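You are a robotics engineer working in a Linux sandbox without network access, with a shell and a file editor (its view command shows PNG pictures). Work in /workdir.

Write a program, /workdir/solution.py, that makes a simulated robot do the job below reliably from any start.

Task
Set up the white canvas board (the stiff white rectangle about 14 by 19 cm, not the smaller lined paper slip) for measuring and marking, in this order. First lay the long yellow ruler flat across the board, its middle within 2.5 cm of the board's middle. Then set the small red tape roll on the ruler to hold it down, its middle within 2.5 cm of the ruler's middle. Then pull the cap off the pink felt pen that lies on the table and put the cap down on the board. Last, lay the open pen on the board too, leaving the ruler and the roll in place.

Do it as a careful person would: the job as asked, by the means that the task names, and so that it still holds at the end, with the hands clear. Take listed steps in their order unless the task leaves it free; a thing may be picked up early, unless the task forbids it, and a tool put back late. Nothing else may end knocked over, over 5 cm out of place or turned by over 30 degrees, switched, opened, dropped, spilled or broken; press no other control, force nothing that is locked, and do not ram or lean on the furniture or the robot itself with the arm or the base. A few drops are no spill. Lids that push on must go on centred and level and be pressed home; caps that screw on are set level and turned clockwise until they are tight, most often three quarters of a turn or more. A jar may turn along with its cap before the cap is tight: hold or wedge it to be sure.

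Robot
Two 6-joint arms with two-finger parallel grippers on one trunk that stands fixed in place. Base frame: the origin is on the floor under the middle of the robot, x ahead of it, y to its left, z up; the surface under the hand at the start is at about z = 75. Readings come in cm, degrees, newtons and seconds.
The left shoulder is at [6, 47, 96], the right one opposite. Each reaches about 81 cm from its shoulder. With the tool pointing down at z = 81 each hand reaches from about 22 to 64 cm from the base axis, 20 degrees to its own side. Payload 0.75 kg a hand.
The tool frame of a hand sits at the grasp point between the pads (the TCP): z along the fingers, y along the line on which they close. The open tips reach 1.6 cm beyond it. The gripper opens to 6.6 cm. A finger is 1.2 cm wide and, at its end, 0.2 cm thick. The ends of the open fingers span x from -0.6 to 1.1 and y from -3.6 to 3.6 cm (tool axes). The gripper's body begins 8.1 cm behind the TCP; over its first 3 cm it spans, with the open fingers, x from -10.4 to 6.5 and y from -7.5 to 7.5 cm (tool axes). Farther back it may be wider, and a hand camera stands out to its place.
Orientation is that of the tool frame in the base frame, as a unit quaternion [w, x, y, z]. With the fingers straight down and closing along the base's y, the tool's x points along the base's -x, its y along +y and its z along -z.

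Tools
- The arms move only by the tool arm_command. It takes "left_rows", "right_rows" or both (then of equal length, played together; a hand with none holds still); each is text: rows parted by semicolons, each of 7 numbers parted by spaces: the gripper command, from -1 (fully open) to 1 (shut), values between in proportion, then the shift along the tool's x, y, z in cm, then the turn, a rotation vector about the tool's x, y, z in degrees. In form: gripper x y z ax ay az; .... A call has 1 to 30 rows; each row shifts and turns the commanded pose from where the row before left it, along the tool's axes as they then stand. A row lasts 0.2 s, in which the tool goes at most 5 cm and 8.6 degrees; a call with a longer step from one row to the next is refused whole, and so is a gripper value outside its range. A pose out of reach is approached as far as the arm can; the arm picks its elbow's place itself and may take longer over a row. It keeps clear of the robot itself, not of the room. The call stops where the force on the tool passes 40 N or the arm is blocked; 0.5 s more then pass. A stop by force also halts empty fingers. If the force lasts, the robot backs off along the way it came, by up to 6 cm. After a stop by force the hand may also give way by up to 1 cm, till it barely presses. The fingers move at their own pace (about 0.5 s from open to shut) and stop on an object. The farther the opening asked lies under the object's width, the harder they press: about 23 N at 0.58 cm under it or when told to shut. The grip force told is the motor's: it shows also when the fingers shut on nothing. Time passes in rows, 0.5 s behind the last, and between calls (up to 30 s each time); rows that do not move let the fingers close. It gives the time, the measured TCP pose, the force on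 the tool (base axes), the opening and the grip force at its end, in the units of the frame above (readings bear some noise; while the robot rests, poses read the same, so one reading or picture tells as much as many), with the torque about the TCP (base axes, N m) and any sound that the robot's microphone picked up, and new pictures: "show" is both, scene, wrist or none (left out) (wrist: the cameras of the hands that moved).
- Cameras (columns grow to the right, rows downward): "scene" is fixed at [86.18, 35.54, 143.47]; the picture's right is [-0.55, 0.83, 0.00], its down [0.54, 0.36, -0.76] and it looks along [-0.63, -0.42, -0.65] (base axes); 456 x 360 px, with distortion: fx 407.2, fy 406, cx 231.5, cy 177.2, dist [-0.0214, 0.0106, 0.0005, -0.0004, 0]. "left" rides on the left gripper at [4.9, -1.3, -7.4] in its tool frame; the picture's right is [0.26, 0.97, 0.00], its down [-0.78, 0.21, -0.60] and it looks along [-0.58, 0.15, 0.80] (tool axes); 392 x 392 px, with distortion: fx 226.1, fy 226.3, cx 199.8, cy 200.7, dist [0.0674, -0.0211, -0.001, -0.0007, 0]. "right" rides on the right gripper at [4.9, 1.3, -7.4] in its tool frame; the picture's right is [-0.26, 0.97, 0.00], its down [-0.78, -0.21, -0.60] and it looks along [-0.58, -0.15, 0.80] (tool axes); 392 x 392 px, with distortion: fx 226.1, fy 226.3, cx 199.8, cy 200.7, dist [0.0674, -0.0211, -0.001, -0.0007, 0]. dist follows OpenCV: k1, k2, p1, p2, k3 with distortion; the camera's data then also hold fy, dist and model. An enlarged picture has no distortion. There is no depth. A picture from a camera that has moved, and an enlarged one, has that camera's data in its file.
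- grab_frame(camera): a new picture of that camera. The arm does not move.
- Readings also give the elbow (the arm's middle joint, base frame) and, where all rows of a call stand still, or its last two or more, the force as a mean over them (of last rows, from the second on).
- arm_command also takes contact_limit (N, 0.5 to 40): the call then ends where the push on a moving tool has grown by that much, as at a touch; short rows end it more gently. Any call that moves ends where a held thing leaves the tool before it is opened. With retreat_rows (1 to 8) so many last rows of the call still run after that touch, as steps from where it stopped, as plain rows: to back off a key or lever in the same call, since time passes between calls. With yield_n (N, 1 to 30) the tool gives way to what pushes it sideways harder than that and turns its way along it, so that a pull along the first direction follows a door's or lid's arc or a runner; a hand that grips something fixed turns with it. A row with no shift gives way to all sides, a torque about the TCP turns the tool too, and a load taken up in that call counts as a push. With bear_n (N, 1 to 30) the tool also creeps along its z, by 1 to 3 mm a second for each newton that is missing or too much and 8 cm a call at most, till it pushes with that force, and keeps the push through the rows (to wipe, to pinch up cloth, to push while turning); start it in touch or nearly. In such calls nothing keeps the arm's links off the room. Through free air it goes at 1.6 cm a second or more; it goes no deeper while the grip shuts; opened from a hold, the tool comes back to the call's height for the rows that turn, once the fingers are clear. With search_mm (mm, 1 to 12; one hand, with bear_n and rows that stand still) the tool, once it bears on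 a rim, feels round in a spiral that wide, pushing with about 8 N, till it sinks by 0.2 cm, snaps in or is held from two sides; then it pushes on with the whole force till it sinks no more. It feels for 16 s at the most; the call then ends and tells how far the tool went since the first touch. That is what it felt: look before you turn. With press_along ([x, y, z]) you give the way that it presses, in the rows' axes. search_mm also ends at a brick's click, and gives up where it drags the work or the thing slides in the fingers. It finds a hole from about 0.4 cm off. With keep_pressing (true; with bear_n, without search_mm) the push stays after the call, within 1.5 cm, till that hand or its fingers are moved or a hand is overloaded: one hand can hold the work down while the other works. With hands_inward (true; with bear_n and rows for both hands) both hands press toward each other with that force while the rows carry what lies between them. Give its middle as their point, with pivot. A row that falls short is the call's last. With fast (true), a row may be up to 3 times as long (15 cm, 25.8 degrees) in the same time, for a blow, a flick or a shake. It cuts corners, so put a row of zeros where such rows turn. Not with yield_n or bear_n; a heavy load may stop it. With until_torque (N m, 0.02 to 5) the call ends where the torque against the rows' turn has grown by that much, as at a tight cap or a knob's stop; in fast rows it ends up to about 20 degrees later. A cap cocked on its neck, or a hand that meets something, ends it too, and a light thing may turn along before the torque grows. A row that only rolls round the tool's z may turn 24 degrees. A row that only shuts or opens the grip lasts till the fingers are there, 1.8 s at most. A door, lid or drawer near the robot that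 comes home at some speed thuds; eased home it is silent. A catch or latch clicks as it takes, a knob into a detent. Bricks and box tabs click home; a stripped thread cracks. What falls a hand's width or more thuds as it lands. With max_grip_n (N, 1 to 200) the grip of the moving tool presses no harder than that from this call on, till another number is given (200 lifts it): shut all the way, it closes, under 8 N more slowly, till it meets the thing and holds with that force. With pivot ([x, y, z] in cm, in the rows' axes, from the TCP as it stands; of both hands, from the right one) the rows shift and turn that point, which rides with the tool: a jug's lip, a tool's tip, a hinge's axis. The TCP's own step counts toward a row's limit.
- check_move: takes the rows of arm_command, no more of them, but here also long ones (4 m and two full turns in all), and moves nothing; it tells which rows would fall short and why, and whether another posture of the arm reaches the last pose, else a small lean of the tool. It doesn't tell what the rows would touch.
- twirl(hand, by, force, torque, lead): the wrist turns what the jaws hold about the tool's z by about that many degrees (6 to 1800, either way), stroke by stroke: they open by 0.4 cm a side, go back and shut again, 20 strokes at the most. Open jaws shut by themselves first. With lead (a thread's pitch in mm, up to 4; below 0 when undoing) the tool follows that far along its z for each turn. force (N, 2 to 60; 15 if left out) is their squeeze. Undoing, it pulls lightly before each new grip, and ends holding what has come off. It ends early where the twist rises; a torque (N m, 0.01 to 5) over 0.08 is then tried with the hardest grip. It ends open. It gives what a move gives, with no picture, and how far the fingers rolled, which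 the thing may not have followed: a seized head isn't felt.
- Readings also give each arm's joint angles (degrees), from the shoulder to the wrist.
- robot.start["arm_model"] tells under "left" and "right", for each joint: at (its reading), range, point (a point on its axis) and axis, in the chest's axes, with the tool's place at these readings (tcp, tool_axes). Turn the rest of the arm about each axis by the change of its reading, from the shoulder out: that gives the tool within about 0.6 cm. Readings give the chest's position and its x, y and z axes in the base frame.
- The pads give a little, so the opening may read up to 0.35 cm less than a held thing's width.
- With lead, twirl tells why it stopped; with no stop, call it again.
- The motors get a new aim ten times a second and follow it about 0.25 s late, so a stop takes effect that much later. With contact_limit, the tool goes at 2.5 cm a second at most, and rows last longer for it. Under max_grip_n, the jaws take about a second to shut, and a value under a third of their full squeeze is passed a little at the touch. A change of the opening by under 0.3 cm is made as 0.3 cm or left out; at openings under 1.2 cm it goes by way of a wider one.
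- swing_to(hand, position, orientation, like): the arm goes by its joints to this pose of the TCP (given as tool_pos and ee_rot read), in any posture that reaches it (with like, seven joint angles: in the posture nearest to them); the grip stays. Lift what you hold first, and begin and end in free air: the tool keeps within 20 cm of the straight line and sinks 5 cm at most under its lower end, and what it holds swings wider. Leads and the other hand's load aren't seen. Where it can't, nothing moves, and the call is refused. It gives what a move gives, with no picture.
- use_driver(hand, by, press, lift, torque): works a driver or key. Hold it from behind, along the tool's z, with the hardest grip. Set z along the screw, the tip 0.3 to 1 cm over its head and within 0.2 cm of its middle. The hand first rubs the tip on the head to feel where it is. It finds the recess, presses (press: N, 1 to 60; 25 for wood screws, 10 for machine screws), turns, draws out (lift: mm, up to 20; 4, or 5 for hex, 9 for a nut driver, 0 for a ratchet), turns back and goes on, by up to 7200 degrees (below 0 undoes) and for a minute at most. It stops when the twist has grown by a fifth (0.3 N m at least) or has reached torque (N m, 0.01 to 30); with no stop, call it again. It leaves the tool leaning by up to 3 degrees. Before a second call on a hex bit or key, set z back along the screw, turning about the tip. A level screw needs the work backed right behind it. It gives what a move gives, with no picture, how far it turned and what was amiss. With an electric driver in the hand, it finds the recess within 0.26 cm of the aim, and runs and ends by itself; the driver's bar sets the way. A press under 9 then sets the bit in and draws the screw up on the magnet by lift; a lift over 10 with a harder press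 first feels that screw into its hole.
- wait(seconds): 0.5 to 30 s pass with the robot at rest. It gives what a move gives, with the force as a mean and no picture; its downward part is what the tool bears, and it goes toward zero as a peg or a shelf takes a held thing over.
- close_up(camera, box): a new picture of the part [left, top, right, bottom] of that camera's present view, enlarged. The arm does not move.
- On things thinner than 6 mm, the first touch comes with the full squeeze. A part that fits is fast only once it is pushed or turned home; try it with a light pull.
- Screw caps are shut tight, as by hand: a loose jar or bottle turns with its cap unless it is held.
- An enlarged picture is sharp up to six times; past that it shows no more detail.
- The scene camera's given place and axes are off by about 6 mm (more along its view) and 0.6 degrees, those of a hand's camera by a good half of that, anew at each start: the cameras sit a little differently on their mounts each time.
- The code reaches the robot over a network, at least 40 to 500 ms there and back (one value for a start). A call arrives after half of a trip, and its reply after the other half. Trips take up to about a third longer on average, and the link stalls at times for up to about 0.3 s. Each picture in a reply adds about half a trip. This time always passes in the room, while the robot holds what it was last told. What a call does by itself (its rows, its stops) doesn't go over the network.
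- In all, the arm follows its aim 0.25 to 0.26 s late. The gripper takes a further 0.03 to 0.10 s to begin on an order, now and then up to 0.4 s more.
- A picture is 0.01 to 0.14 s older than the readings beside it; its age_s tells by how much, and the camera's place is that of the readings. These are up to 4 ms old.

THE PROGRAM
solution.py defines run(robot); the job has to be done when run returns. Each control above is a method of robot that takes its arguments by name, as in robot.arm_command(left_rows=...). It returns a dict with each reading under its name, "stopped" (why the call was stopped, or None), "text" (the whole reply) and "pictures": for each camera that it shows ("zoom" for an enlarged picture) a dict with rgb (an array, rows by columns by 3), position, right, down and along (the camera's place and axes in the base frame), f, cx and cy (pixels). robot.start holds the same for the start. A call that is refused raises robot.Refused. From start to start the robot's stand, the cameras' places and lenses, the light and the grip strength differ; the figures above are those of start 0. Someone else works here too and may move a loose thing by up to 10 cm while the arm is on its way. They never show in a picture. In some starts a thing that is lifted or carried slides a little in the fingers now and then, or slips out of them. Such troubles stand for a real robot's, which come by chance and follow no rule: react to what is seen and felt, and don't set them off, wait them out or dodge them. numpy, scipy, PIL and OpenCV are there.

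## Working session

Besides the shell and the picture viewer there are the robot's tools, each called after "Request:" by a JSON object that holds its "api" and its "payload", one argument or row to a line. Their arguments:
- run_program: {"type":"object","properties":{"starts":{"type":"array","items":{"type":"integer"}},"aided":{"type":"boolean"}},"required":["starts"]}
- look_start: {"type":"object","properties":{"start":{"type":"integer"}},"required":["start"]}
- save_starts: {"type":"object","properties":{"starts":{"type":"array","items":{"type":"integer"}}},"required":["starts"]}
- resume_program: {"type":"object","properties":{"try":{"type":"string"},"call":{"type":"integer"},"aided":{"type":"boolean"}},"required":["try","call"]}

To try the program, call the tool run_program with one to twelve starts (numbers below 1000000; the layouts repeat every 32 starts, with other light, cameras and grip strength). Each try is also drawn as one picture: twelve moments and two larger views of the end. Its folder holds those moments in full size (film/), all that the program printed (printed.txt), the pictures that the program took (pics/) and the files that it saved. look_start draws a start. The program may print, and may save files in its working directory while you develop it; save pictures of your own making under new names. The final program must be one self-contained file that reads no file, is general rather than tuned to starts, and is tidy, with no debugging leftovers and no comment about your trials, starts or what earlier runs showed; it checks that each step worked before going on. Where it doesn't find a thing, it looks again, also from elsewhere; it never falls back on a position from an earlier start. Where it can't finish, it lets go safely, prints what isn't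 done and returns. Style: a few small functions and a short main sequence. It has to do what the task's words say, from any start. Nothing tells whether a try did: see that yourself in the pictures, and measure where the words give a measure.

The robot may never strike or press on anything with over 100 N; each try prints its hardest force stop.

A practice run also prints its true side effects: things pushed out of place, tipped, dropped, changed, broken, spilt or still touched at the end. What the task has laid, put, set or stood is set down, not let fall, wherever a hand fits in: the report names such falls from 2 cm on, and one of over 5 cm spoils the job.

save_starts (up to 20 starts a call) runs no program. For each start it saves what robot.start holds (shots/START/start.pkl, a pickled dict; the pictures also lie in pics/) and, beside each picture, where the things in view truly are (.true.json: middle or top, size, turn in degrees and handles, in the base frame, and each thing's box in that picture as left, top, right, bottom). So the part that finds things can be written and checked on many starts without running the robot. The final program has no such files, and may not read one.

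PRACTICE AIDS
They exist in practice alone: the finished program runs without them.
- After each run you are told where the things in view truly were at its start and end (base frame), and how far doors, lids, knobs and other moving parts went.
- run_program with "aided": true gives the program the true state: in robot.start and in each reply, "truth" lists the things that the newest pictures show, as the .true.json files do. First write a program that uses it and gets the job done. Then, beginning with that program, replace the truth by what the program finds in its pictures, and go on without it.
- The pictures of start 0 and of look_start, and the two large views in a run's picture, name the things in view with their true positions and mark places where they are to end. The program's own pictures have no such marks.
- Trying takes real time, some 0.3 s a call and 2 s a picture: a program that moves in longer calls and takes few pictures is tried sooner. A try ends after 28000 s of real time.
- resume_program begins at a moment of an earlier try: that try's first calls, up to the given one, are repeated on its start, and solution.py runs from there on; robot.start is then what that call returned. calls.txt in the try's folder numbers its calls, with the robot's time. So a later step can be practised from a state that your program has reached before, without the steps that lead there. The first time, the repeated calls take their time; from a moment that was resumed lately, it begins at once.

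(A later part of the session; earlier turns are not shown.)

```bash
cd /workdir; ls; ls dev runs; cat dev/build.sh; cat dev/p1_base.py
```

```text
dev
pics
runs
shots
solution.py
start0
dev:
__pycache__
build.sh
geo.py
hooks.py
kin.py
last.sh
lib0.py
m0.png
m1.png
mont.py
p1_base.py
p2_things.py
p3_arm.py
reg.py
sc0.png
sc1.png
t.png
t_fing.py
t_reg.py
tile.py
x1.py

runs:
003_start0
004_start0
004_start2
005_start0
005_start1
005_start2
cd /workdir/dev; cat p1_base.py p2_things.py p3_arm.py "$@" > ../solution.py; python3 -c "import ast;ast.parse(open('../solution.py').read())"
"""Set up the canvas board: ruler across it, tape roll on the ruler, then pen cap and open pen on it.

The arms' readings are off by centimetres and degrees, so everything is done in the scene camera's
frame: its close-ups give a map of the table's grain, and a hand finds its true pose by fitting its
own camera's picture to that map. Lengths are in cm and angles in degrees; a hand's place is the
point between its fingertips.
"""
import copy
from collections import namedtuple
from itertools import product

import cv2
import numpy as np
from scipy.spatial.transform import Rotation

TABLE = 75.0
TIP = 1.6                 # the fingertips lie this far beyond the TCP
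WIDE = 6.6                # the full opening
UP = np.array([0.0, 0.0, 1.0])


class Trouble(Exception):
    """A step did not go as planned."""


# ---------------------------------------------------------------- geometry

def wrap(angle):
    return (angle + 180.0) % 360.0 - 180.0


def heading(yaw):
    return np.array([np.cos(np.radians(yaw)), np.sin(np.radians(yaw))])


def bearing(vector):
    return np.degrees(np.arctan2(vector[1], vector[0]))


def about_z(angle):
    c, s = heading(angle)
    return np.array([[c, -s, 0], [s, c, 0], [0, 0, 1]])


def about_y(angle):
    c, s = heading(angle)
    return np.array([[c, 0, s], [0, 1, 0], [-s, 0, c]])


def turned(vector):
    return Rotation.from_rotvec(vector, degrees=True).as_matrix()


def turn_of(axes):
    return Rotation.from_matrix(axes).as_rotvec(degrees=True)


def attitude(yaw, lean):
    """Tool axes with the hand's camera looking along yaw and the fingers leaning that way by lean."""
    return about_z(yaw) @ about_y(180.0 - lean)


def yaw_of(axes):
    return bearing(axes[:, 1]) - 90.0


def blur(image, sigma):
    return cv2.GaussianBlur(image, (0, 0), sigma)


def widen(mask, size):
    return cv2.dilate(mask.astype(np.uint8), cv2.getStructuringElement(cv2.MORPH_ELLIPSE, (size, size))) > 0


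def grid(corner, shape, step):
    """The places (rows by columns by 2) of the cells of a top view."""
    return np.asarray(corner) + step * np.moveaxis(np.indices(shape), 0, -1)


class View:
    """A picture with its camera."""

    def __init__(self, picture):
        self.rgb = picture["rgb"].astype(np.float32)
        self.place = np.array(picture["position"], float)
        self.axes = turned(turn_of(np.array([picture[k] for k in ("right", "down", "along")]).T))
        self.focus = np.array([picture["f"], picture.get("fy", picture["f"])])
        self.middle = np.array([picture["cx"], picture["cy"]])

    def moved(self, shift, turn):
        view = copy.copy(self)
        view.place, view.axes = self.place + shift, turned(turn) @ self.axes
        return view

    def pixels(self, points):
        local = (points - self.place) @ self.axes
        return self.middle + self.focus * local[..., :2] / np.maximum(local[..., 2:], 1e-3)

    def sample(self, image, points):
        """The image's values at these points (rows by columns by 3); NaN outside the picture."""
        at = np.clip(self.pixels(points), -9, 9999).astype(np.float32)
        return cv2.remap(image, at, None, cv2.INTER_LINEAR, borderValue=[np.nan] * 4)

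    def top(self, image, cells, height):
        return self.sample(image, np.dstack([cells, np.full(cells.shape[:2], height)]))

    def without_dark(self, image, margin):
        """The image with NaN on the dark arms and the floor."""
        return np.where(widen(self.rgb.max(2) < 90, margin), np.float32("nan"), image)


def merged(layers):
    """The mean of top views, each where it has values."""
    count = np.isfinite(layers).sum(0)
    return np.where(count, np.nansum(layers, 0) / np.maximum(count, 1), np.nan).astype(np.float32)


# ---------------------------------------------------------------- where a hand's camera truly is

class GrainMap:
    """The table's grain as the scene camera sees it from above."""
    STEP, CORNER, SHAPE = 0.1, np.array([10.0, -60.0]), (700, 1200)

    def __init__(self):
        self.slopes = np.zeros(self.SHAPE + (2,), np.float32)
        self.weight = np.zeros(self.SHAPE, np.float32)

    def grain(self, view, first, shape):
        """Brightness slopes of the bare table, of even strength, and where they count."""
        light = view.without_dark(blur(np.log(view.rgb.mean(2) + 8), 0.8), 7)
        cells = grid(self.CORNER + self.STEP * np.array(first), 2 * np.array(shape), self.STEP / 2)
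        top = view.top(light, cells, TABLE)
        top[np.linalg.norm(cells - view.place[:2], axis=2) > 2.2 * (view.place[2] - TABLE)] = np.nan
        slopes = np.dstack(np.gradient(blur(np.nan_to_num(top), 2.2)[::2, ::2], self.STEP))
        edges = np.isnan(top[::2, ::2]) | (np.linalg.norm(slopes, axis=2) > 0.33)
        valid = (~widen(edges, 7)).astype(np.float32)
        slopes *= valid[..., None]
        slopes -= blur(slopes, 6) * (valid / (blur(valid, 6) + 1e-4))[..., None]
        strength = np.sqrt(blur((slopes ** 2).sum(2), 15) / (blur(valid, 15) + 1e-4)) + 0.01
        return np.clip(slopes / strength[..., None], -3, 3), valid

    def add(self, view):
        slopes, valid = self.grain(view, (0, 0), self.SHAPE)
        self.slopes += (slopes - self.slopes) * (valid / np.maximum(self.weight + valid, 1))[..., None]
        self.weight += valid

    def window(self, view):
        """The first cell and the size of the square of the map that a hand's camera sees."""
        height = view.place[2] - TABLE
        middle = view.place[:2] + 0.7 * height * view.axes[:2, 2] / max(-view.axes[2, 2], 0.7)
        size = int(np.clip(2.6 * height, 24, 44) / self.STEP)
        first = np.clip((middle - self.CORNER) / self.STEP - size / 2, 0, np.array(self.SHAPE) - size)
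        return first.astype(int), size

    @staticmethod
    def drift(view, spots, moves):
        """How far table spots would be misplaced for each camera move (shift and turn)."""
        rays = np.c_[spots, np.full(len(spots), TABLE)] - view.place
        rays = np.einsum("mij,nj->mni", turned(moves[:, 3:]), rays)
        places = view.place + moves[:, :3]
        reach = (TABLE - places[:, 2:]) / np.minimum(rays[..., 2], -1e-3)
        return places[:, None, :2] + rays[..., :2] * reach[..., None] - spots

    def search(self, view, skip, reach, turn, rise):
        """The view moved to the best of many trial poses, by matching patches of grain."""
        (i, j), size = self.window(view)
        r, patch, cell = int(reach / self.STEP / skip), 30 // skip, self.STEP * skip
        pad = r * skip
        known = np.pad(self.slopes, ((pad, pad), (pad, pad), (0, 0)))[i:i + size + 2 * pad, j:j + size + 2 * pad]
        seen, valid = self.grain(view, (i, j), (size, size))
        seen, known = (np.ascontiguousarray(blur(a, 0.6 * skip)[::skip, ::skip]) for a in (seen, known))
        spots, scores = [], []
        for a, b in product(range(0, len(seen) - patch + 1, patch), repeat=2):
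            cells = np.argwhere(valid[::skip, ::skip][a:a + patch, b:b + patch])
            if len(cells) > patch * patch / 4:
                spots.append(self.CORNER + self.STEP * np.array([i, j]) + cell * (cells.mean(0) + (a, b)))
                scores.append(cv2.matchTemplate(known[a:a + patch + 2 * r, b:b + patch + 2 * r],
                                                seen[a:a + patch, b:b + patch], cv2.TM_CCORR))
        if len(spots) < 4:
            return view
        moves = np.random.default_rng(0).normal(size=(2500, 6)) * [0, 0, rise, turn, turn, turn]
        drift = self.drift(view, np.array(spots), moves)
        moves[:, :2] = -drift.mean(1)
        drift = np.clip(np.rint((drift + moves[:, None, :2]) / cell).astype(int), -r, r) + r
        shifted = np.lib.stride_tricks.sliding_window_view(
            np.pad(scores, ((0, 0), (r, r), (r, r))), (2 * r + 1, 2 * r + 1), (1, 2))
        total = sum(shifted[k, drift[:, k, 0], drift[:, k, 1]] for k in range(len(spots)))
        best, a, b = np.unravel_index(total.argmax(), total.shape)
        return view.moved(moves[best, :3] + [(a - r) * cell, (b - r) * cell, 0], moves[best, 3:])

    def polish(self, view, sigma):
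        """One least-squares step: the moved view, its likeness to the map and its pose's covariance."""
        (i, j), size = self.window(view)
        seen, valid = self.grain(view, (i, j), (size, size))
        both = ~widen(valid * self.weight[i:i + size, j:j + size] == 0, 3)
        cells = 2 * np.argwhere(both[::2, ::2])
        if len(cells) < 500:
            return view, 0.0, None
        at = tuple(cells.T)
        seen, known = blur(seen, sigma), blur(self.slopes[i:i + size, j:j + size], sigma)
        flow = self.drift(view, self.CORNER + self.STEP * (cells + (i, j)), 0.01 * np.eye(6)) / 0.01
        a, b = (np.einsum("dnc,mnd->mnc", [g[at] for g in np.gradient(image, self.STEP, axis=(0, 1))],
                          flow).reshape(6, -1) for image in (seen, known))
        seen, known = seen[at].ravel(), known[at].ravel()
        firmness = (a @ b.T + b @ a.T) / 2 + 0.08 * (a @ a.T + b @ b.T)
        if np.linalg.eigvalsh(firmness)[0] <= 0:
            return view, 0.0, None
        move = np.linalg.solve(firmness, (a + b) @ (seen - known) / 2)
        likeness = seen @ known / np.sqrt((seen @ seen) * (known @ known))
        return view.moved(move[:3], move[3:]), likeness, 6 * np.var(seen - known) * np.linalg.inv(firmness)

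    def locate(self, view, doubt):
        """The view at its true pose and that pose's covariance, or None. Doubt (cm) sets the search."""
        if doubt > 1:
            view = self.search(view, 2, doubt, 3.5, 0.7)
        view = self.search(view, 1, 1.2, 1.2, 0.3)
        for sigma in (1.5, 1.5, 1.5, 0.7, 0.7, 0.7):
            view, likeness, spread = self.polish(view, sigma)
        self.note = likeness
        return (view, spread) if likeness > 0.25 else None


def finger_offset(view, opening):
    """How far the fingertips lie from where the view (in tool axes) puts them, and the fit's score."""
    outline = np.array([[1.05, 0.3, 0.0], [0.5, 0.0, TIP], [-0.5, 0.0, TIP], [-0.6, 0.0, 0.2]]) + [0, opening / 2, 0]
    edges, outward = [], []
    for finger in (outline, outline * [1, -1, 1]):
        for a, b in zip(finger, finger[1:]):
            normal = np.cross(b - a, a - view.place)
            normal *= np.sign(normal @ (a - finger.mean(0))) / np.linalg.norm(normal)
            edges += list(np.linspace(a, b, 8)[1:-1])
            outward += [normal] * 6
    light, offset = np.log(view.rgb.max(2) + 30), np.zeros(3)
    for step, gap in ((0.1, 0.15), (0.025, 0.05)):
        trials = offset + step * np.array(list(product(range(-12, 13), repeat=3)))
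        outer, inner = (view.sample(blur(light, 8 * gap), trials[:, None] + edges + side * gap * np.array(outward))
                        for side in (1, -1))
        scores = np.clip(np.nan_to_num(outer - inner), -1.2, 1.2).mean(1)
        offset = trials[scores > scores.max() - 0.01].mean(0)
    return offset, scores.max()
```

```bash
cd /workdir; cat dev/p2_things.py; cat dev/p3_arm.py
```

```text
# ---------------------------------------------------------------- finding things

def paleness(rgb):
    return rgb.min(2) / (rgb.max(2) + 1)


def redness(rgb):
    return (rgb[..., 0] + rgb[..., 2] - 2 * rgb[..., 1]) / (rgb.max(2) + 1)


def yellowness(rgb):
    return -redness(rgb)


def pinkness(rgb):
    red, green, blue = np.moveaxis(rgb / (rgb.max(2, keepdims=True) + 1), 2, 0)
    return np.clip(np.minimum(red - green, 2 * (blue - green) + 0.1), 0, None)


# level: the height of the outline that is matched; contrast: the step in colour that counts as an edge
Kind = namedtuple("Kind", "name length width height level colour contrast")
BOARD = Kind("board", 18.0, 13.0, 0.4, 0.4, paleness, 0.2)
RULER = Kind("ruler", 31.2, 3.4, 0.3, 0.3, yellowness, 0.12)
ROLL = Kind("roll", 4.1, 4.1, 1.5, 1.5, redness, 0.12)
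PEN = Kind("pen", 15.0, 0.95, 1.0, 0.5, paleness, 0.2)
CAP = Kind("cap", 3.4, 1.05, 1.1, 0.55, pinkness, 0.05)


class Spot(namedtuple("Spot", "xy yaw floor")):
    """Where a thing lies: its middle, the direction of its length and the height of what bears it."""

    def point(self, along, across=0.0):
        return self.xy + np.multiply.outer(along, heading(self.yaw)) + np.multiply.outer(across, heading(self.yaw + 90))

    def local(self, xy):
        return (xy - self.xy) @ about_z(self.yaw)[:2, :2]

    def gap(self, kind, xy):
        """How far these places lie outside a thing of this kind that lies here (below 0: inside)."""
        if kind is ROLL:
            return np.linalg.norm(xy - self.xy, axis=-1) - kind.width / 2
        out = np.abs(self.local(xy)) - (kind.length / 2, kind.width / 2)
        return np.linalg.norm(np.maximum(out, 0), axis=-1) + np.minimum(out.max(-1), 0)


def outline(kind):
    """Points on a thing's edges and their outward directions, in its own axes."""
    if kind is ROLL:
        around = heading(np.arange(0, 360, 20)).T
        return np.r_[around * kind.width / 2, around * kind.width * 0.35], np.r_[around, -around]
    points, normals = [], []
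    for side in (1, -1):
        along = np.linspace(-0.46, 0.46, 16 if kind.length > 5 else 6) * kind.length
        across = np.linspace(-0.25, 0.25, 8 if kind.width > 5 else 3) * kind.width
        points += [(a, side * kind.width / 2) for a in along] + [(side * kind.length / 2, a) for a in across]
        normals += [(0, side)] * len(along) + [(side, 0)] * len(across)
    return np.array(points), np.array(normals, float)


def edge_probes(kind, spot, eye, gap):
    """Pairs of offsets from a thing's middle, just inside and outside its outline as seen from eye."""
    points, normals = (a @ about_z(-spot.yaw)[:2, :2] for a in outline(kind))
    slant = ((eye[:2] - spot.xy - points) * normals).sum(1) / (eye[2] - spot.floor)
    flank = np.minimum(np.maximum(slant * kind.level, -slant * (kind.height - kind.level)), 1.5 * kind.height)
    if kind is ROLL:
        flank[len(flank) // 2:] = 0
    inward = min(gap, 0.3 if kind is ROLL else 0.35 * kind.width)
    return points - normals * inward, points + normals * (gap + flank)[:, None]


def match(kind, views, guess, reach, swing, step):
    """The best fit of a thing's outline within reach (cm) and swing (degrees) of the guess.

    Returns the spot, the share of the outline in sight that shows an edge, and the share in sight.
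    """
    gap = max(2 * step, 0.3)
    r, pad = int(reach / step), int((np.hypot(kind.length, kind.width) / 2 + gap + 1.5 * kind.height) / step) + 2
    cells = grid(guess.xy - step * (r + pad), (2 * (r + pad) + 1,) * 2, step)
    top = merged([v.top(v.without_dark(blur(kind.colour(v.rgb), 0.7), 3), cells, guess.floor + kind.level)
                  for v in views]) / kind.contrast
    windows = np.lib.stride_tricks.sliding_window_view(top, (2 * r + 1, 2 * r + 1))
    turn = np.degrees(2.5 * step / kind.length)
    yaws = guess.yaw + turn * np.arange(-int(swing / turn), int(swing / turn) + 1) * (kind is not ROLL)
    yaws = np.unique(yaws)
    edge, sight = np.zeros((2, len(yaws), 2 * r + 1, 2 * r + 1), np.float32)
    for k, yaw in enumerate(yaws):
        probes = np.rint(np.array(edge_probes(kind, guess._replace(yaw=yaw), views[0].place, gap)) / step)
        for inner, outer in zip(*probes.astype(int) + pad):
            rise = np.clip(windows[tuple(inner)] - windows[tuple(outer)], -1, 1)
            sight[k] += (rise == rise) / probes.shape[1]
            edge[k] += cv2.patchNaNs(rise, 0) / probes.shape[1]
    score = edge - 0.4 * sight
    best = np.unravel_index(score.argmax(), score.shape)
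    plateau = np.argwhere(score > score[best] - 0.08 * sight[best] - 1e-6)
    plateau = plateau[np.abs(plateau - best).max(1) <= 10]
    k, a, b = np.average(plateau, 0, score[tuple(plateau.T)] - score[best] + 0.08 * sight[best] + 1e-5)
    spot = Spot(guess.xy + step * (np.array([a, b]) - r), np.interp(k, range(len(yaws)), yaws), guess.floor)
    return spot, edge[best] / max(sight[best], 1e-6), sight[best]


# ---------------------------------------------------------------- moving

class Arm:
    """One arm, moved in the scene camera's frame in spite of its joints' friction and offsets."""

    def __init__(self, robot, side, grain):
        self.robot, self.side, self.grain = robot, side, grain
        model = robot.start["arm_model"][side]
        joints = np.array([model["point"][k] for k in (1, 3, 5)] + [model["tcp"]])
        self.shoulder = joints[0] + robot.start["chest position"]
        self.upper, self.fore, self.hand = np.linalg.norm(np.diff(joints, axis=0), axis=1) + [0, 0, TIP]
        self.take_in(robot.start)
        self.aim = self.read                          # the pose last commanded
        self.way = np.zeros(6)                        # the side of its friction band on which each joint stands
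        self.opening = WIDE                           # the opening last commanded
        self.fixes = []                               # (joint angles, error of the readings, its covariance)
        self.fingers, self.fingers_score = np.zeros(3), 0.0
        eye = View(robot.start["pictures"][side])
        self.mount = (eye.place - self.read[0]) @ self.read[1], self.read[1].T @ eye.axes

    def take_in(self, reply):
        axes = Rotation.from_quat(np.roll(reply[f"{self.side}_ee_rot"], -1)).as_matrix()
        self.read = np.array(reply[f"{self.side}_tool_pos"]) + TIP * axes[:, 2], axes
        self.width = reply[f"{self.side}_grip_width"]

    def pose_at(self, q):
        upper = about_z(q[0]) @ about_y(q[1])
        fore = upper @ about_y(q[2])
        axes = fore @ about_z(q[3]) @ about_y(q[4]) @ about_z(q[5])
        return self.shoulder + self.upper * upper[:, 2] + self.fore * fore[:, 2] + self.hand * axes[:, 2], axes

    def joints_at(self, place, axes):
        wrist = place - self.hand * axes[:, 2] - self.shoulder
        elbow = np.arccos(np.clip((wrist @ wrist - self.upper ** 2 - self.fore ** 2) / (2 * self.upper * self.fore), -1, 1))
        shoulder = bearing([wrist[2], np.hypot(*wrist[:2])]) - bearing(
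            [self.upper + self.fore * np.cos(elbow), self.fore * np.sin(elbow)])
        rest = (about_z(bearing(wrist)) @ about_y(shoulder + np.degrees(elbow))).T @ axes
        return np.array([bearing(wrist), shoulder, np.degrees(elbow), bearing(rest[:, 2]),
                         np.degrees(np.arccos(np.clip(rest[2, 2], -1, 1))), bearing([-rest[2, 0], rest[2, 1]])])

    def strain(self, place, axes):
        """How near a pose is to the arm's limits: 0 at ease, infinite out of reach."""
        q = self.joints_at(place, axes)
        slack = np.array([q[1] - 70, 55 - q[2], q[2] - 145, abs(q[3]) - 70, 30 - q[4], q[4] - 100, abs(q[5]) - 120])
        slack = np.maximum(slack / [8, 25, 15, 45, 17, 20, 40], 0)
        return (slack ** 2).sum() if slack.max() < 1 else np.inf

    def error_causes(self, q):
        """How offsets of the joints, the hand's mount and the scene camera show in the hand's pose."""
        place, axes = self.pose_at(q)
        moves = [np.r_[p - place, turn_of(a @ axes.T)] for p, a in map(self.pose_at, q + np.eye(6))]
        tilts = [np.r_[np.radians(np.cross(e, place - [40, 0, TABLE])), e] for e in np.eye(3)]
        return np.array([2 * m for m in moves] + tilts + list(np.eye(6)[:3]) + list(0.4 * np.c_[axes.T, np.zeros((3, 3))])).T

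    def error_at(self, q):
        """The shift and turn from the readings to the truth, from the fixes so far."""
        if not self.fixes:
            return np.zeros(6)
        angles, errors, spreads = zip(*self.fixes[-20:])
        angles = np.array(angles + (q,))
        causes = np.vstack([self.error_causes(a) for a in angles])
        apart = (((angles[:, None] - angles) / [15, 15, 15, 40, 40, 40]) ** 2).sum(2)
        joint = causes @ causes.T + np.kron(np.exp(-apart / 2), np.diag([0.2] * 3 + [0.6] * 3) ** 2)
        for k, spread in enumerate(spreads):
            joint[6 * k:6 * k + 6, 6 * k:6 * k + 6] += spread + np.diag([0.04] * 3 + [0.2] * 3) ** 2 * (len(spreads) - k)
        return joint[-6:, :-6] @ np.linalg.solve(joint[:-6, :-6], np.ravel(errors))

    def pose(self):
        """The fingertips' true place and axes."""
        error = self.error_at(self.joints_at(*self.read))
        axes = turned(error[3:]) @ self.read[1]
        return self.read[0] + error[:3] + axes @ self.fingers, axes

    def reading_for(self, place, axes):
        reading = place, axes
        for _ in range(2):
            error = self.error_at(self.joints_at(*reading))
            reading = place - axes @ self.fingers - error[:3], turned(-error[3:]) @ axes
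        return reading

    def look(self):
        """Take a picture and fix the hand's true pose from it; gives the view and whether that worked."""
        raw = View(self.robot.close_up(camera=self.side, box=[56, 0, 344, 288])["pictures"]["zoom"])
        axes = raw.axes @ self.mount[1].T
        place = raw.place - axes @ self.mount[0]
        if self.width > WIDE - 0.1:
            local = raw.moved(self.mount[0] + TIP * UP - raw.place, turn_of(axes.T))
            offset, score = finger_offset(local, self.width)
            if score > self.fingers_score:
                self.fingers, self.fingers_score = offset, score
        q = self.joints_at(place, axes)
        error = self.error_at(q)
        view = raw.moved(error[:3] + (turned(error[3:]) - np.eye(3)) @ (raw.place - place), error[3:])
        found = (self.fixes and self.grain.locate(view, 1)) or self.grain.locate(view, 4.5)
        if not found:
            return view, False
        view, spread = found
        turn = view.axes @ raw.axes.T
        lever = turn @ (place - raw.place)
        carry = np.eye(6)
        carry[:3, 3:] = np.radians(np.cross(np.eye(3), lever)).T
        self.fixes.append((q, np.r_[view.place + lever - place, turn_of(turn)], carry @ spread @ carry.T))
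        return view, True

    def rows(self, poses):
        """Rows that lead the commanded pose through these poses."""
        rows, (place, axes) = [], self.aim
        for next_place, next_axes in poses:
            shift = (next_place - TIP * next_axes[:, 2] - place + TIP * axes[:, 2]) @ axes
            row = np.r_[1 - 2 * self.opening / WIDE, shift, turn_of(axes.T @ next_axes)]
            rows.append(" ".join(f"{value:.4f}" for value in row))
            place, axes = next_place, next_axes
        return rows

    def play(self, poses, **options):
        """Command these poses, one a row; raises Trouble if the call is stopped."""
        for first in range(0, len(poses), 30):
            part, lag = poses[first:first + 30], self.aim[0] - self.read[0]
            reply = self.robot.arm_command(**{f"{self.side}_rows": "; ".join(self.rows(part))}, **options)
            self.take_in(reply)
            if reply["stopped"]:
                self.aim = min([self.aim] + part, key=lambda pose: np.linalg.norm(pose[0] - self.read[0] - lag))
                self.aim = self.read[0] + lag, self.aim[1]
                raise Trouble(f"the {self.side} hand {reply['stopped']}")
            self.aim = part[-1]

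    def line(self, place, axes, pace):
        """Poses from the present reading to this one, eased in and out, turning the way the wrist can."""
        start, start_axes = self.read
        yaws = [yaw_of(start_axes), yaw_of(axes)]
        rests = about_z(-yaws[0]) @ start_axes, about_z(-yaws[1]) @ axes
        for k, pose in enumerate((self.read, (place, axes))):
            waist = self.joints_at(*pose)[0]
            yaws[k] = waist + wrap(yaws[k] - waist)
        tilt = turn_of(rests[1] @ rests[0].T)
        count = 2 + int(1.5 * max(np.linalg.norm(place - start) / pace,
                                  (abs(yaws[1] - yaws[0]) + np.linalg.norm(tilt)) / min(3 * pace, 6)))
        shares = (1 - np.cos(np.linspace(0, np.pi, count + 1)[1:])) / 2
        return [(start + s * (place - start), about_z(yaws[0] + s * (yaws[1] - yaws[0])) @ turned(s * tilt) @ rests[0])
                for s in shares]

    def leads(self, readings):
        """The commands that bring about these readings: each joint is led by its friction's band."""
        last = self.joints_at(*self.read)
        lag, way, poses = wrap(self.joints_at(*self.aim) - last), self.way, []
        for reading in readings:
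            q = self.joints_at(*reading)
            band = np.array([0.15, 0.7 + 0.4 * np.sin(np.radians(q[1])) ** 2, 0.42, 0.15, 0.2, 0.12])
            before, way = way, np.clip(way + wrap(q - last) / 0.1, -1, 1)
            lag, last = lag + band * (way - before), q
            poses.append(self.pose_at(q + lag))
        self.way = way
        return poses

    def move(self, place, axes, pace=2.5):
        """Go straight to this true pose, by at most pace (cm) a row."""
        poses = self.leads(self.line(*self.reading_for(place, axes), pace))
        self.play(poses + poses[-1:])

    def settle(self, place, axes, within, pace=1.0):
        """Go to this true pose and correct what is left, down to within (cm) if the friction allows."""
        for _ in range(4):
            self.move(place, axes, pace)
            now, now_axes = self.pose()
            if np.linalg.norm(now - place) < within and np.linalg.norm(turn_of(now_axes.T @ axes)) < 1.2:
                return
        if np.linalg.norm(now - place) > 1.0:
            raise Trouble(f"the {self.side} hand does not get to its place")

    def set_opening(self, opening, rows=1, **options):
        """Bring the commanded opening to this width in so many steps."""
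        steps = [f"{1 - 2 * width / WIDE:.4f} 0 0 0 0 0 0" for width in np.linspace(self.opening, opening, rows + 1)[1:]]
        self.take_in(self.robot.arm_command(**{f"{self.side}_rows": "; ".join(steps + steps[-1:] * 2)}, **options))
        self.opening = opening

    def can_reach(self, *poses):
        """Whether the robot itself finds these true poses in reach and clear of its own body."""
        route = [pose for target in poses for pose in self.line(*self.reading_for(*target), 99)[-1:]]
        return "every row is in reach" in self.robot.check_move(**{f"{self.side}_rows": "; ".join(self.rows(route))})["text"]
```

```bash
cd /workdir; cat dev/hooks.py; cat dev/x1.py; cat dev/last.sh; cat dev/tile.py
```

```text
# ================= development wrapper
import pickle as _pk, time as _tm, traceback as _tb
np.set_printoptions(precision=2,suppress=True,linewidth=220)
_OUT=[];_LOG=[]
def dbg(*a): _OUT.append(' '.join(str(x) for x in a))
def _truth(names=('ruler','canvas board','paper tape roll','felt pen','felt pen cap')):
    for _,_,r in _LOG[::-1]:
        if 'truth' in r:
            return {t['name']:t for t in r['truth'] if t['name'] in names and not (t['centre'][1]<-44 and t['centre'][2]>80)}
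    return {}
class _Spy:
    def __init__(s,robot): s._r=robot; s.start=robot.start; s.Refused=robot.Refused; _LOG.append(('start',{},robot.start))
    def __getattr__(s,n):
        def f(**k):
            r=getattr(s._r,n)(**k); _LOG.append((n,k,r)); return r
        return f
def _F(h):
    for _,_,r in _LOG[::-1]:
        if h+'_ft_force' in r: return np.array(r[h+'_ft_force']),r[h+'_gripper_force']
_move=Arm.move
def _m(s,p,R,pace=2.5):
    try: _move(s,p,R,pace)
    finally:
        n,nR=s.pose(); dbg(f'#{len(_LOG)-1}',s.side[0],'move',p,'err',n-p,turn_of(nR@R.T).round(1),'F',_F(s.side)[0],'w',s.width)
Arm.move=_m
_look=Arm.look
def _l(s):
    b=s.pose(); t=_tm.process_time(); v,ok=_look(s); a=s.pose()
    dbg(f'#{len(_LOG)-1}',s.side[0],'LOOK',ok,'like %.2f'%getattr(s.grain,'note',0),'at',a[0],'chg',a[0]-b[0],turn_of(a[1]@b[1].T).round(1),'fing',s.fingers,'%.2f'%s.fingers_score,'%.1fs'%(_tm.process_time()-t))
    _LOG[-1][2]['view']=(v.place,v.axes,ok)
    return v,ok
Arm.look=_l
_so=Arm.set_opening
def _s(s,o,*a,**k):
    _so(s,o,*a,**k); dbg(f'#{len(_LOG)-1}',s.side[0],'open',o,'w',s.width,'grip',_F(s.side)[1],'F',_F(s.side)[0],'at',s.pose()[0],_LOG[-1][2]['stopped'] or '',{k:(t['centre'],t['yaw'],t['tilt']) for k,t in _truth().items() if np.linalg.norm(np.array(t['centre'])-s.pose()[0])<12})
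Arm.set_opening=_s
_run=run
def run(robot):
    try: _run(_Spy(robot))
    except Exception: dbg(_tb.format_exc()); print(_tb.format_exc()[-600:])
    open('out.txt','w').write('\n'.join(_OUT)+'\n'); _pk.dump(_LOG,open('log.pkl','wb'))

def tiles(robot,zoom=2.6):
    eye=View(robot.start['pictures']['scene']); size=np.array(eye.rgb.shape[1::-1])
    pts=np.array(list(product(np.arange(18,66,2.),np.arange(-48,40,2.),[TABLE])))
    uv=eye.pixels(pts); uv=uv[((uv>0)&(uv<size)).all(1)]; box=size/zoom; out=[]
    while len(uv)>12:
        corners=np.array(list(product(*[np.linspace(0,s-b,25) for s,b in zip(size,box)])))
        inside=((uv>corners[:,None]+2)&(uv<corners[:,None]+box-2)).all(2)
        k=inside.sum(1).argmax()
        if inside[k].sum()<12: break
        out.append(View(robot.close_up(camera='scene',box=[int(v) for v in np.r_[corners[k],corners[k]+box]])['pictures']['zoom'])); uv=uv[~inside[k]]
    return out
def run(robot):
    G=GrainMap(); L,R=Arm(robot,'left',G),Arm(robot,'right',G)
    T=_truth()
    for a,s in((L,1),(R,-1)): a.move(np.array([33,46*s,114.]),attitude(0,0))
    V=tiles(robot); dbg('tiles',len(V))
    for v in V: G.add(v)
    S={}
    for k in (BOARD,RULER,ROLL,PEN,CAP):
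        t=_tm.process_time(); s,e,g=match(k,V,Spot(np.array([40.,-5]),0,TABLE),40,90,0.25); s,e2,g2=match(k,V,s,1,4,0.08); S[k]=s
        dbg(k.name,s,e,g,e2,g2,_tm.process_time()-t)
    def visit(a,k,shift,yaw,lean):
        s=S[k]; A=attitude(yaw,lean); P=lambda z:np.r_[s.xy+shift*heading(yaw),TABLE+0.5*abs(np.sin(np.radians(lean)))+z]
        a.move(P(14),A)
        for z in (8,3):
            a.move(P(z),A,1.5); v,ok=a.look(); m=match(k,[v],s,2,8,0.08); dbg('   found',m[0].xy-s.xy,m[0].yaw-s.yaw,m[1:])
        if m[1]<0.7: a.move(P(14),A); return
        a.settle(P(1.0),A,0.15); a.settle(P(0.1),A,0.1); a.look()
        for i in range(5):
            a.play([(a.aim[0]-0.15*UP,a.aim[1])]*2); dbg('   press',a.pose()[0]-P(0),_F(a.side)[0])
        a.look()
        a.set_opening(0,3); a.move(P(1.0),A,0.6); a.move(P(4),A,1); a.look(); a.set_opening(0)
        a.settle(P(1.0),A,0.15); a.settle(P(0.1),A,0.1); a.set_opening(k.width+1,3);  a.move(P(1.0),A,0.6); a.move(P(14),A); a.set_opening(WIDE)
    visit(R,RULER,-4,90,15); visit(R,PEN,-3.5,0,30); visit(L,ROLL,0,0,0)
ls -d runs/* | sort | tail -1 | sed 's/_start.*//'
import sys,numpy as np,cv2
from PIL import Image
def tile(ims,cols,name,labels=None):
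    H=max(i.shape[0] for i in ims);W=max(i.shape[1] for i in ims)
    out=np.zeros((H*((len(ims)+cols-1)//cols),W*cols,3),np.uint8)
    for k,i in enumerate(ims):
        if i.ndim==2:i=np.dstack([i]*3)
        i=np.ascontiguousarray(i).copy()
        if labels: cv2.putText(i,str(labels[k]),(4,14),0,0.45,(0,255,0),1)
        out[k//cols*H:k//cols*H+i.shape[0],k%cols*W:k%cols*W+i.shape[1]]=i
    Image.fromarray(out).save(name)
if __name__=='__main__':
    fs=sys.argv[3:]
    tile([np.array(Image.open(f).convert('RGB')) for f in fs],int(sys.argv[2]),sys.argv[1],[f.split('/')[-1][:-4] for f in fs])
```

Request:
{"api": "run_program", "payload": {
  "starts": [0,1,2],
  "aided": true
}}

```text
start 0: the program ran to its end; ended at 132 s after 77 calls; force stops 1, the hardest at 45 N; side effects: none; picture: runs/006_start0/film.png
truly, at the start (base frame, cm): ruler middle [34.0, -25.0, 75.1], turned 90.0 degrees; canvas board middle [40.0, 6.0, 75.2], turned 90.0 degrees; paper tape roll middle [40.0, 25.0, 75.7], turned 90.0 degrees; felt pen middle [52.3, -25.0, 75.5], turned 90.0 degrees; roller drum middle [57.5, 0.0, 76.6], turned to 0.6 degrees (shut 0.0, open 360.0); lined note slip middle [57.5, 15.5, 75.0], its own corners [[60.7, 8.8, 75.0], [61.8, 21.5, 75.0], [54.3, 22.2, 75.0], [53.2, 9.5, 75.0]], 100% lying open; felt pen cap middle [58.5, -25.0, 75.5], turned 90.0 degrees; rubber stamp middle [56.0, 28.5, 78.9], turned 105.0 degrees; rubber roller middle [58.4, -6.6, 76.2], turned 98.0 degrees; gel pen cap middle [64.2, -44.7, 88.2], turned 172.0 degrees; ballpoint pen cap middle [65.6, -43.7, 87.6], turned 127.0 degrees; paper burnisher middle [66.5, 10.0, 75.3], turned 102.0 degrees; lamp cut-out middle [67.6, -22.6, 75.0], its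 own corners [[68.6, -25.3, 75.0], [68.9, -22.1, 75.0], [65.8, -21.4, 75.0], [67.1, -25.0, 75.0]], 100% lying open; permanent marker cap middle [67.0, -47.4, 87.7], turned 90.0 degrees; gel pen middle [64.8, -45.2, 82.4], turned 172.0 degrees; envelope cut-out middle [68.5, -14.6, 75.0], its own corners [[69.8, -17.3, 75.0], [70.5, -12.2, 75.1], [67.2, -11.7, 75.1], [66.5, -16.9, 75.0]], 100% lying open
truly, at the end (base frame, cm): ruler middle [34.0, -25.0, 75.1], turned 90.0 degrees; canvas board middle [40.0, 6.0, 75.2], turned 90.0 degrees; paper tape roll middle [39.6, 24.9, 75.7], turned 89.0 degrees; felt pen middle [52.1, -25.2, 75.5], turned 90.0 degrees; felt pen cap middle [58.3, -25.1, 75.5], turned 90.0 degrees; rubber stamp middle [56.0, 28.5, 78.9], turned 105.0 degrees; rubber roller middle [58.4, -6.6, 76.2], turned 98.0 degrees; lined note slip middle [57.5, 15.5, 75.0], its own corners [[60.7, 8.8, 75.0], [61.8, 21.5, 75.0], [54.3, 22.2, 75.0], [53.2, 9.5, 75.0]], 100% lying open; gel pen cap middle [64.2, -44.7, 88.2], turned 172.0 degrees; lamp cut-out middle [67.6, -22.6, 75.0], its own corners [[68.6, -25.3, 75.0], [68.9, -22.1, 75.0], [65.8, -21.4, 75.0], [67.1, -25.0, 75.0]], 100% lying open; ballpoint pen cap middle [65.6, -43.7, 87.6], turned 127.0 degrees; envelope cut-out middle [68.5, -14.6, 75.0], its own corners [[69.8, -17.3, 75.0], [70.5, -12.2, 75.1], [67.2, -11.7, 75.1], [66.5, -16.9, 75.0]], 100% lying open; plywood tag middle [65.5, 30.0, 75.1], turned 98.0 degrees; highlighter cap middle [68.6, -46.5, 84.8], turned -121.0 degrees; roller drum middle [57.5, 0.0, 76.6], turned to 0.6 degrees (shut 0.0, open 360.0); whiteboard marker cap middle [67.0, -49.1, 87.1], turned 28.0 degrees
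truly, parts that move: roller drum turns from 0 (shut) to 360 (open) degrees: 0.6 at the start, 0.6 to 0.6 on the way, 0.6 at the end

start 1: the program ran to its end; ended at 41 s after 21 calls; force stops 1, the hardest at 40 N; side effects: none; picture: runs/006_start1/film.png
truly, at the start (base frame, cm): ruler middle [29.0, -25.0, 75.1], turned 90.0 degrees; canvas board middle [35.0, 6.0, 75.2], turned 90.0 degrees; paper tape roll middle [35.0, 25.0, 75.7], turned 90.0 degrees; felt pen middle [47.3, -25.0, 75.5], turned 90.0 degrees; felt pen cap middle [53.5, -25.0, 75.5], turned 90.0 degrees; rubber roller middle [53.4, -6.6, 76.2], turned 98.0 degrees; lamp cut-out middle [62.6, -22.6, 75.0], its own corners [[63.6, -25.3, 75.0], [63.9, -22.1, 75.0], [60.8, -21.4, 75.0], [62.1, -25.0, 75.0]], 100% lying open; lined note slip middle [52.5, 15.5, 75.0], its own corners [[55.7, 8.8, 75.0], [56.8, 21.5, 75.0], [49.3, 22.2, 75.0], [48.2, 9.5, 75.0]], 100% lying open; roller drum middle [52.5, 0.0, 76.6], turned to 0.6 degrees (shut 0.0, open 360.0); envelope cut-out middle [63.5, -14.6, 75.0], its own corners [[64.8, -17.3, 75.0], [65.5, -12.2, 75.1], [62.2, -11.7, 75.1], [61.5, -16.9, 75.0]], 100% lying open; pencil middle [62.4, -43.9, 84.0], turned 80.0 degrees; felt pen cap middle [59.2, -50.1, 88.6], turned -41.0 degrees; rubber stamp middle [51.0, 28.5, 78.9], turned 105.0 degrees; pen cup middle [62.2, -47.4, 79.6], turned 90.0 degrees; camera cut-out middle [63.4, -3.5, 75.0], its own corners [[64.2, -5.7, 75.0], [65.1, -2.0, 75.1], [62.9, -1.4, 75.1], [62.0, -5.1, 75.0]], 100% lying open; paper burnisher middle [61.5, 10.0, 75.3], turned 102.0 degrees
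truly, at the end (base frame, cm): ruler middle [29.0, -25.0, 75.1], turned 90.0 degrees; canvas board middle [35.0, 6.0, 75.2], turned 90.0 degrees; paper tape roll middle [35.0, 25.0, 75.7], turned 90.0 degrees; felt pen middle [47.3, -25.0, 75.5], turned 90.0 degrees; felt pen cap middle [53.5, -25.0, 75.5], turned 90.0 degrees; rubber roller middle [53.4, -6.6, 76.2], turned 98.0 degrees; lamp cut-out middle [62.6, -22.6, 75.0], its own corners [[63.6, -25.3, 75.0], [63.9, -22.1, 75.0], [60.8, -21.4, 75.0], [62.1, -25.0, 75.0]], 100% lying open; roller drum middle [52.5, 0.0, 76.6], turned to 0.6 degrees (shut 0.0, open 360.0); envelope cut-out middle [63.5, -14.6, 75.0], its own corners [[64.8, -17.3, 75.0], [65.5, -12.2, 75.1], [62.2, -11.7, 75.1], [61.5, -16.9, 75.0]], 100% lying open; camera cut-out middle [63.4, -3.5, 75.0], its own corners [[64.2, -5.7, 75.0], [65.1, -2.0, 75.1], [62.9, -1.4, 75.1], [62.0, -5.1, 75.0]], 100% lying open
truly, parts that move: roller drum turns from 0 (shut) to 360 (open) degrees: 0.6 at the start, 0.6 to 0.6 on the way, 0.6 at the end; binder clip jaw turns from 0 (shut) to 35 (open) degrees: -0 at the start, -0 to -0 on the way, -0 at the end; binder clip jaw turns from 0 (shut) to 35 (open) degrees: -0 at the start, -0 to -0 on the way, -0 at the end; binder clip jaw turns from 0 (shut) to 35 (open) degrees: -0 at the start, -0 to -0 on the way, -0 at the end
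n.py", line 557, in run
    visit(R,RULER,-4,90,15); visit(R,PEN,-3.5,0,30); visit(L,ROLL,0,0,0)
    ~~~~~^^^^^^^^^^^^^^^^^^
  File "solution.py", line 553, in visit
    a.play([(a.aim[0]-0.15*UP,a.aim[1])]*2); dbg('   press',a.pose()[0]-P(0),_F(a.side)[0])
    ~~~~~~^^^^^^^^^^^^^^^^^^^^^^^^^^^^^^^^^
  File "solution.py", line 466, in play
    raise Trouble(f"the {self.side} hand {reply['stopped']}")
<run_path>.Trouble: the right hand stopped in row 2 (right hand): the force on the tool passed its limit at 40 N (the readings are from after the stop); the commanded pose is now the measured one

start 2: the program ran to its end; ended at 144 s after 79 calls; force stops 1, the hardest at 42 N; side effects: none; picture: runs/006_start2/film.png
truly, at the start (base frame, cm): ruler middle [24.0, -25.0, 75.1], turned 90.0 degrees; canvas board middle [30.0, 6.0, 75.2], turned 90.0 degrees; paper tape roll middle [30.0, 25.0, 75.7], turned 90.0 degrees; felt pen middle [42.3, -25.0, 75.5], turned 90.0 degrees; lined note slip middle [47.5, 15.5, 75.0], its own corners [[50.7, 8.8, 75.0], [51.8, 21.5, 75.0], [44.3, 22.2, 75.0], [43.2, 9.5, 75.0]], 100% lying open; ballpoint pen cap middle [55.6, -43.7, 87.6], turned 127.0 degrees; felt pen cap middle [48.5, -25.0, 75.5], turned 90.0 degrees; roller drum middle [47.5, 0.0, 76.6], turned to 0.6 degrees (shut 0.0, open 360.0); rubber stamp middle [46.0, 28.5, 78.9], turned 105.0 degrees; lamp cut-out middle [57.6, -22.6, 75.0], its own corners [[58.6, -25.3, 75.0], [58.9, -22.1, 75.0], [55.8, -21.4, 75.0], [57.1, -25.0, 75.0]], 100% lying open; paper burnisher middle [56.5, 10.0, 75.3], turned 102.0 degrees; highlighter cap middle [58.6, -46.5, 84.8], turned -121.0 degrees; paint marker cap middle [58.6, -48.5, 86.4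], turned 124.0 degrees; pen cup middle [57.2, -47.4, 79.6], turned 90.0 degrees; rubber roller middle [48.4, -6.6, 76.2], turned 98.0 degrees; envelope cut-out middle [58.5, -14.6, 75.0], its own corners [[59.8, -17.3, 75.0], [60.5, -12.2, 75.1], [57.2, -11.7, 75.1], [56.5, -16.9, 75.0]], 100% lying open
truly, at the end (base frame, cm): ruler middle [20.5, -19.2, 75.1], turned 90.0 degrees; canvas board middle [30.0, 6.0, 75.2], turned 90.0 degrees; paper tape roll middle [29.9, 25.0, 75.7], turned 90.0 degrees; felt pen middle [37.0, -38.5, 75.5], turned 164.0 degrees; rubber stamp middle [46.0, 28.5, 78.9], turned 105.0 degrees; rubber roller middle [48.4, -6.6, 76.2], turned 98.0 degrees; lamp cut-out middle [57.6, -22.6, 75.0], its own corners [[58.6, -25.3, 75.0], [58.9, -22.1, 75.0], [55.8, -21.4, 75.0], [57.1, -25.0, 75.0]], 100% lying open; felt pen cap middle [35.3, -44.5, 75.5], turned 164.0 degrees; lined note slip middle [47.5, 15.5, 75.0], its own corners [[50.7, 8.8, 75.0], [51.8, 21.5, 75.0], [44.3, 22.2, 75.0], [43.2, 9.5, 75.0]], 100% lying open; gel pen cap middle [54.2, -44.7, 88.2], turned 172.0 degrees; plywood tag middle [49.0, 37.5, 75.1], turned 170.0 degrees; envelope cut-out middle [58.5, -14.6, 75.0], its own corners [[59.8, -17.3, 75.0], [60.5, -12.2, 75.1], [57.2, -11.7, 75.1], [56.5, -16.9, 75.0]], 100% lying open; permanent marker cap middle [57.0, -47.4, 87.7], turned 90.0 degrees; plywood tag middle [55.5, 30.0, 75.1], turned 98.0 degrees; highlighter cap middle [58.6, -46.5, 84.8], turned -121.0 degrees; roller drum middle [47.5, 0.0, 76.6], turned to 0.6 degrees (shut 0.0, open 360.0)
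truly, parts that move: roller drum turns from 0 (shut) to 360 (open) degrees: 0.6 at the start, 0.6 to 0.6 on the way, 0.6 at the end; binder clip jaw turns from 0 (shut) to 35 (open) degrees: -0 at the start, -0 to -0 on the way, -0 at the end; binder clip jaw turns from 0 (shut) to 35 (open) degrees: -0 at the start, -0 to -0 on the way, -0 at the end; binder clip jaw turns from 0 (shut) to 35 (open) degrees: -0 at the start, -0 to -0 on the way, -0 at the end; ink pad lid turns from 0 (shut) to 180 (open) degrees: 180 at the start, 180 to 180 on the way, 180 at the end; binder clip jaw turns from 0 (shut) to 35 (open) degrees: -0 at the start, -0 to -0 on the way, -0 at the end
```

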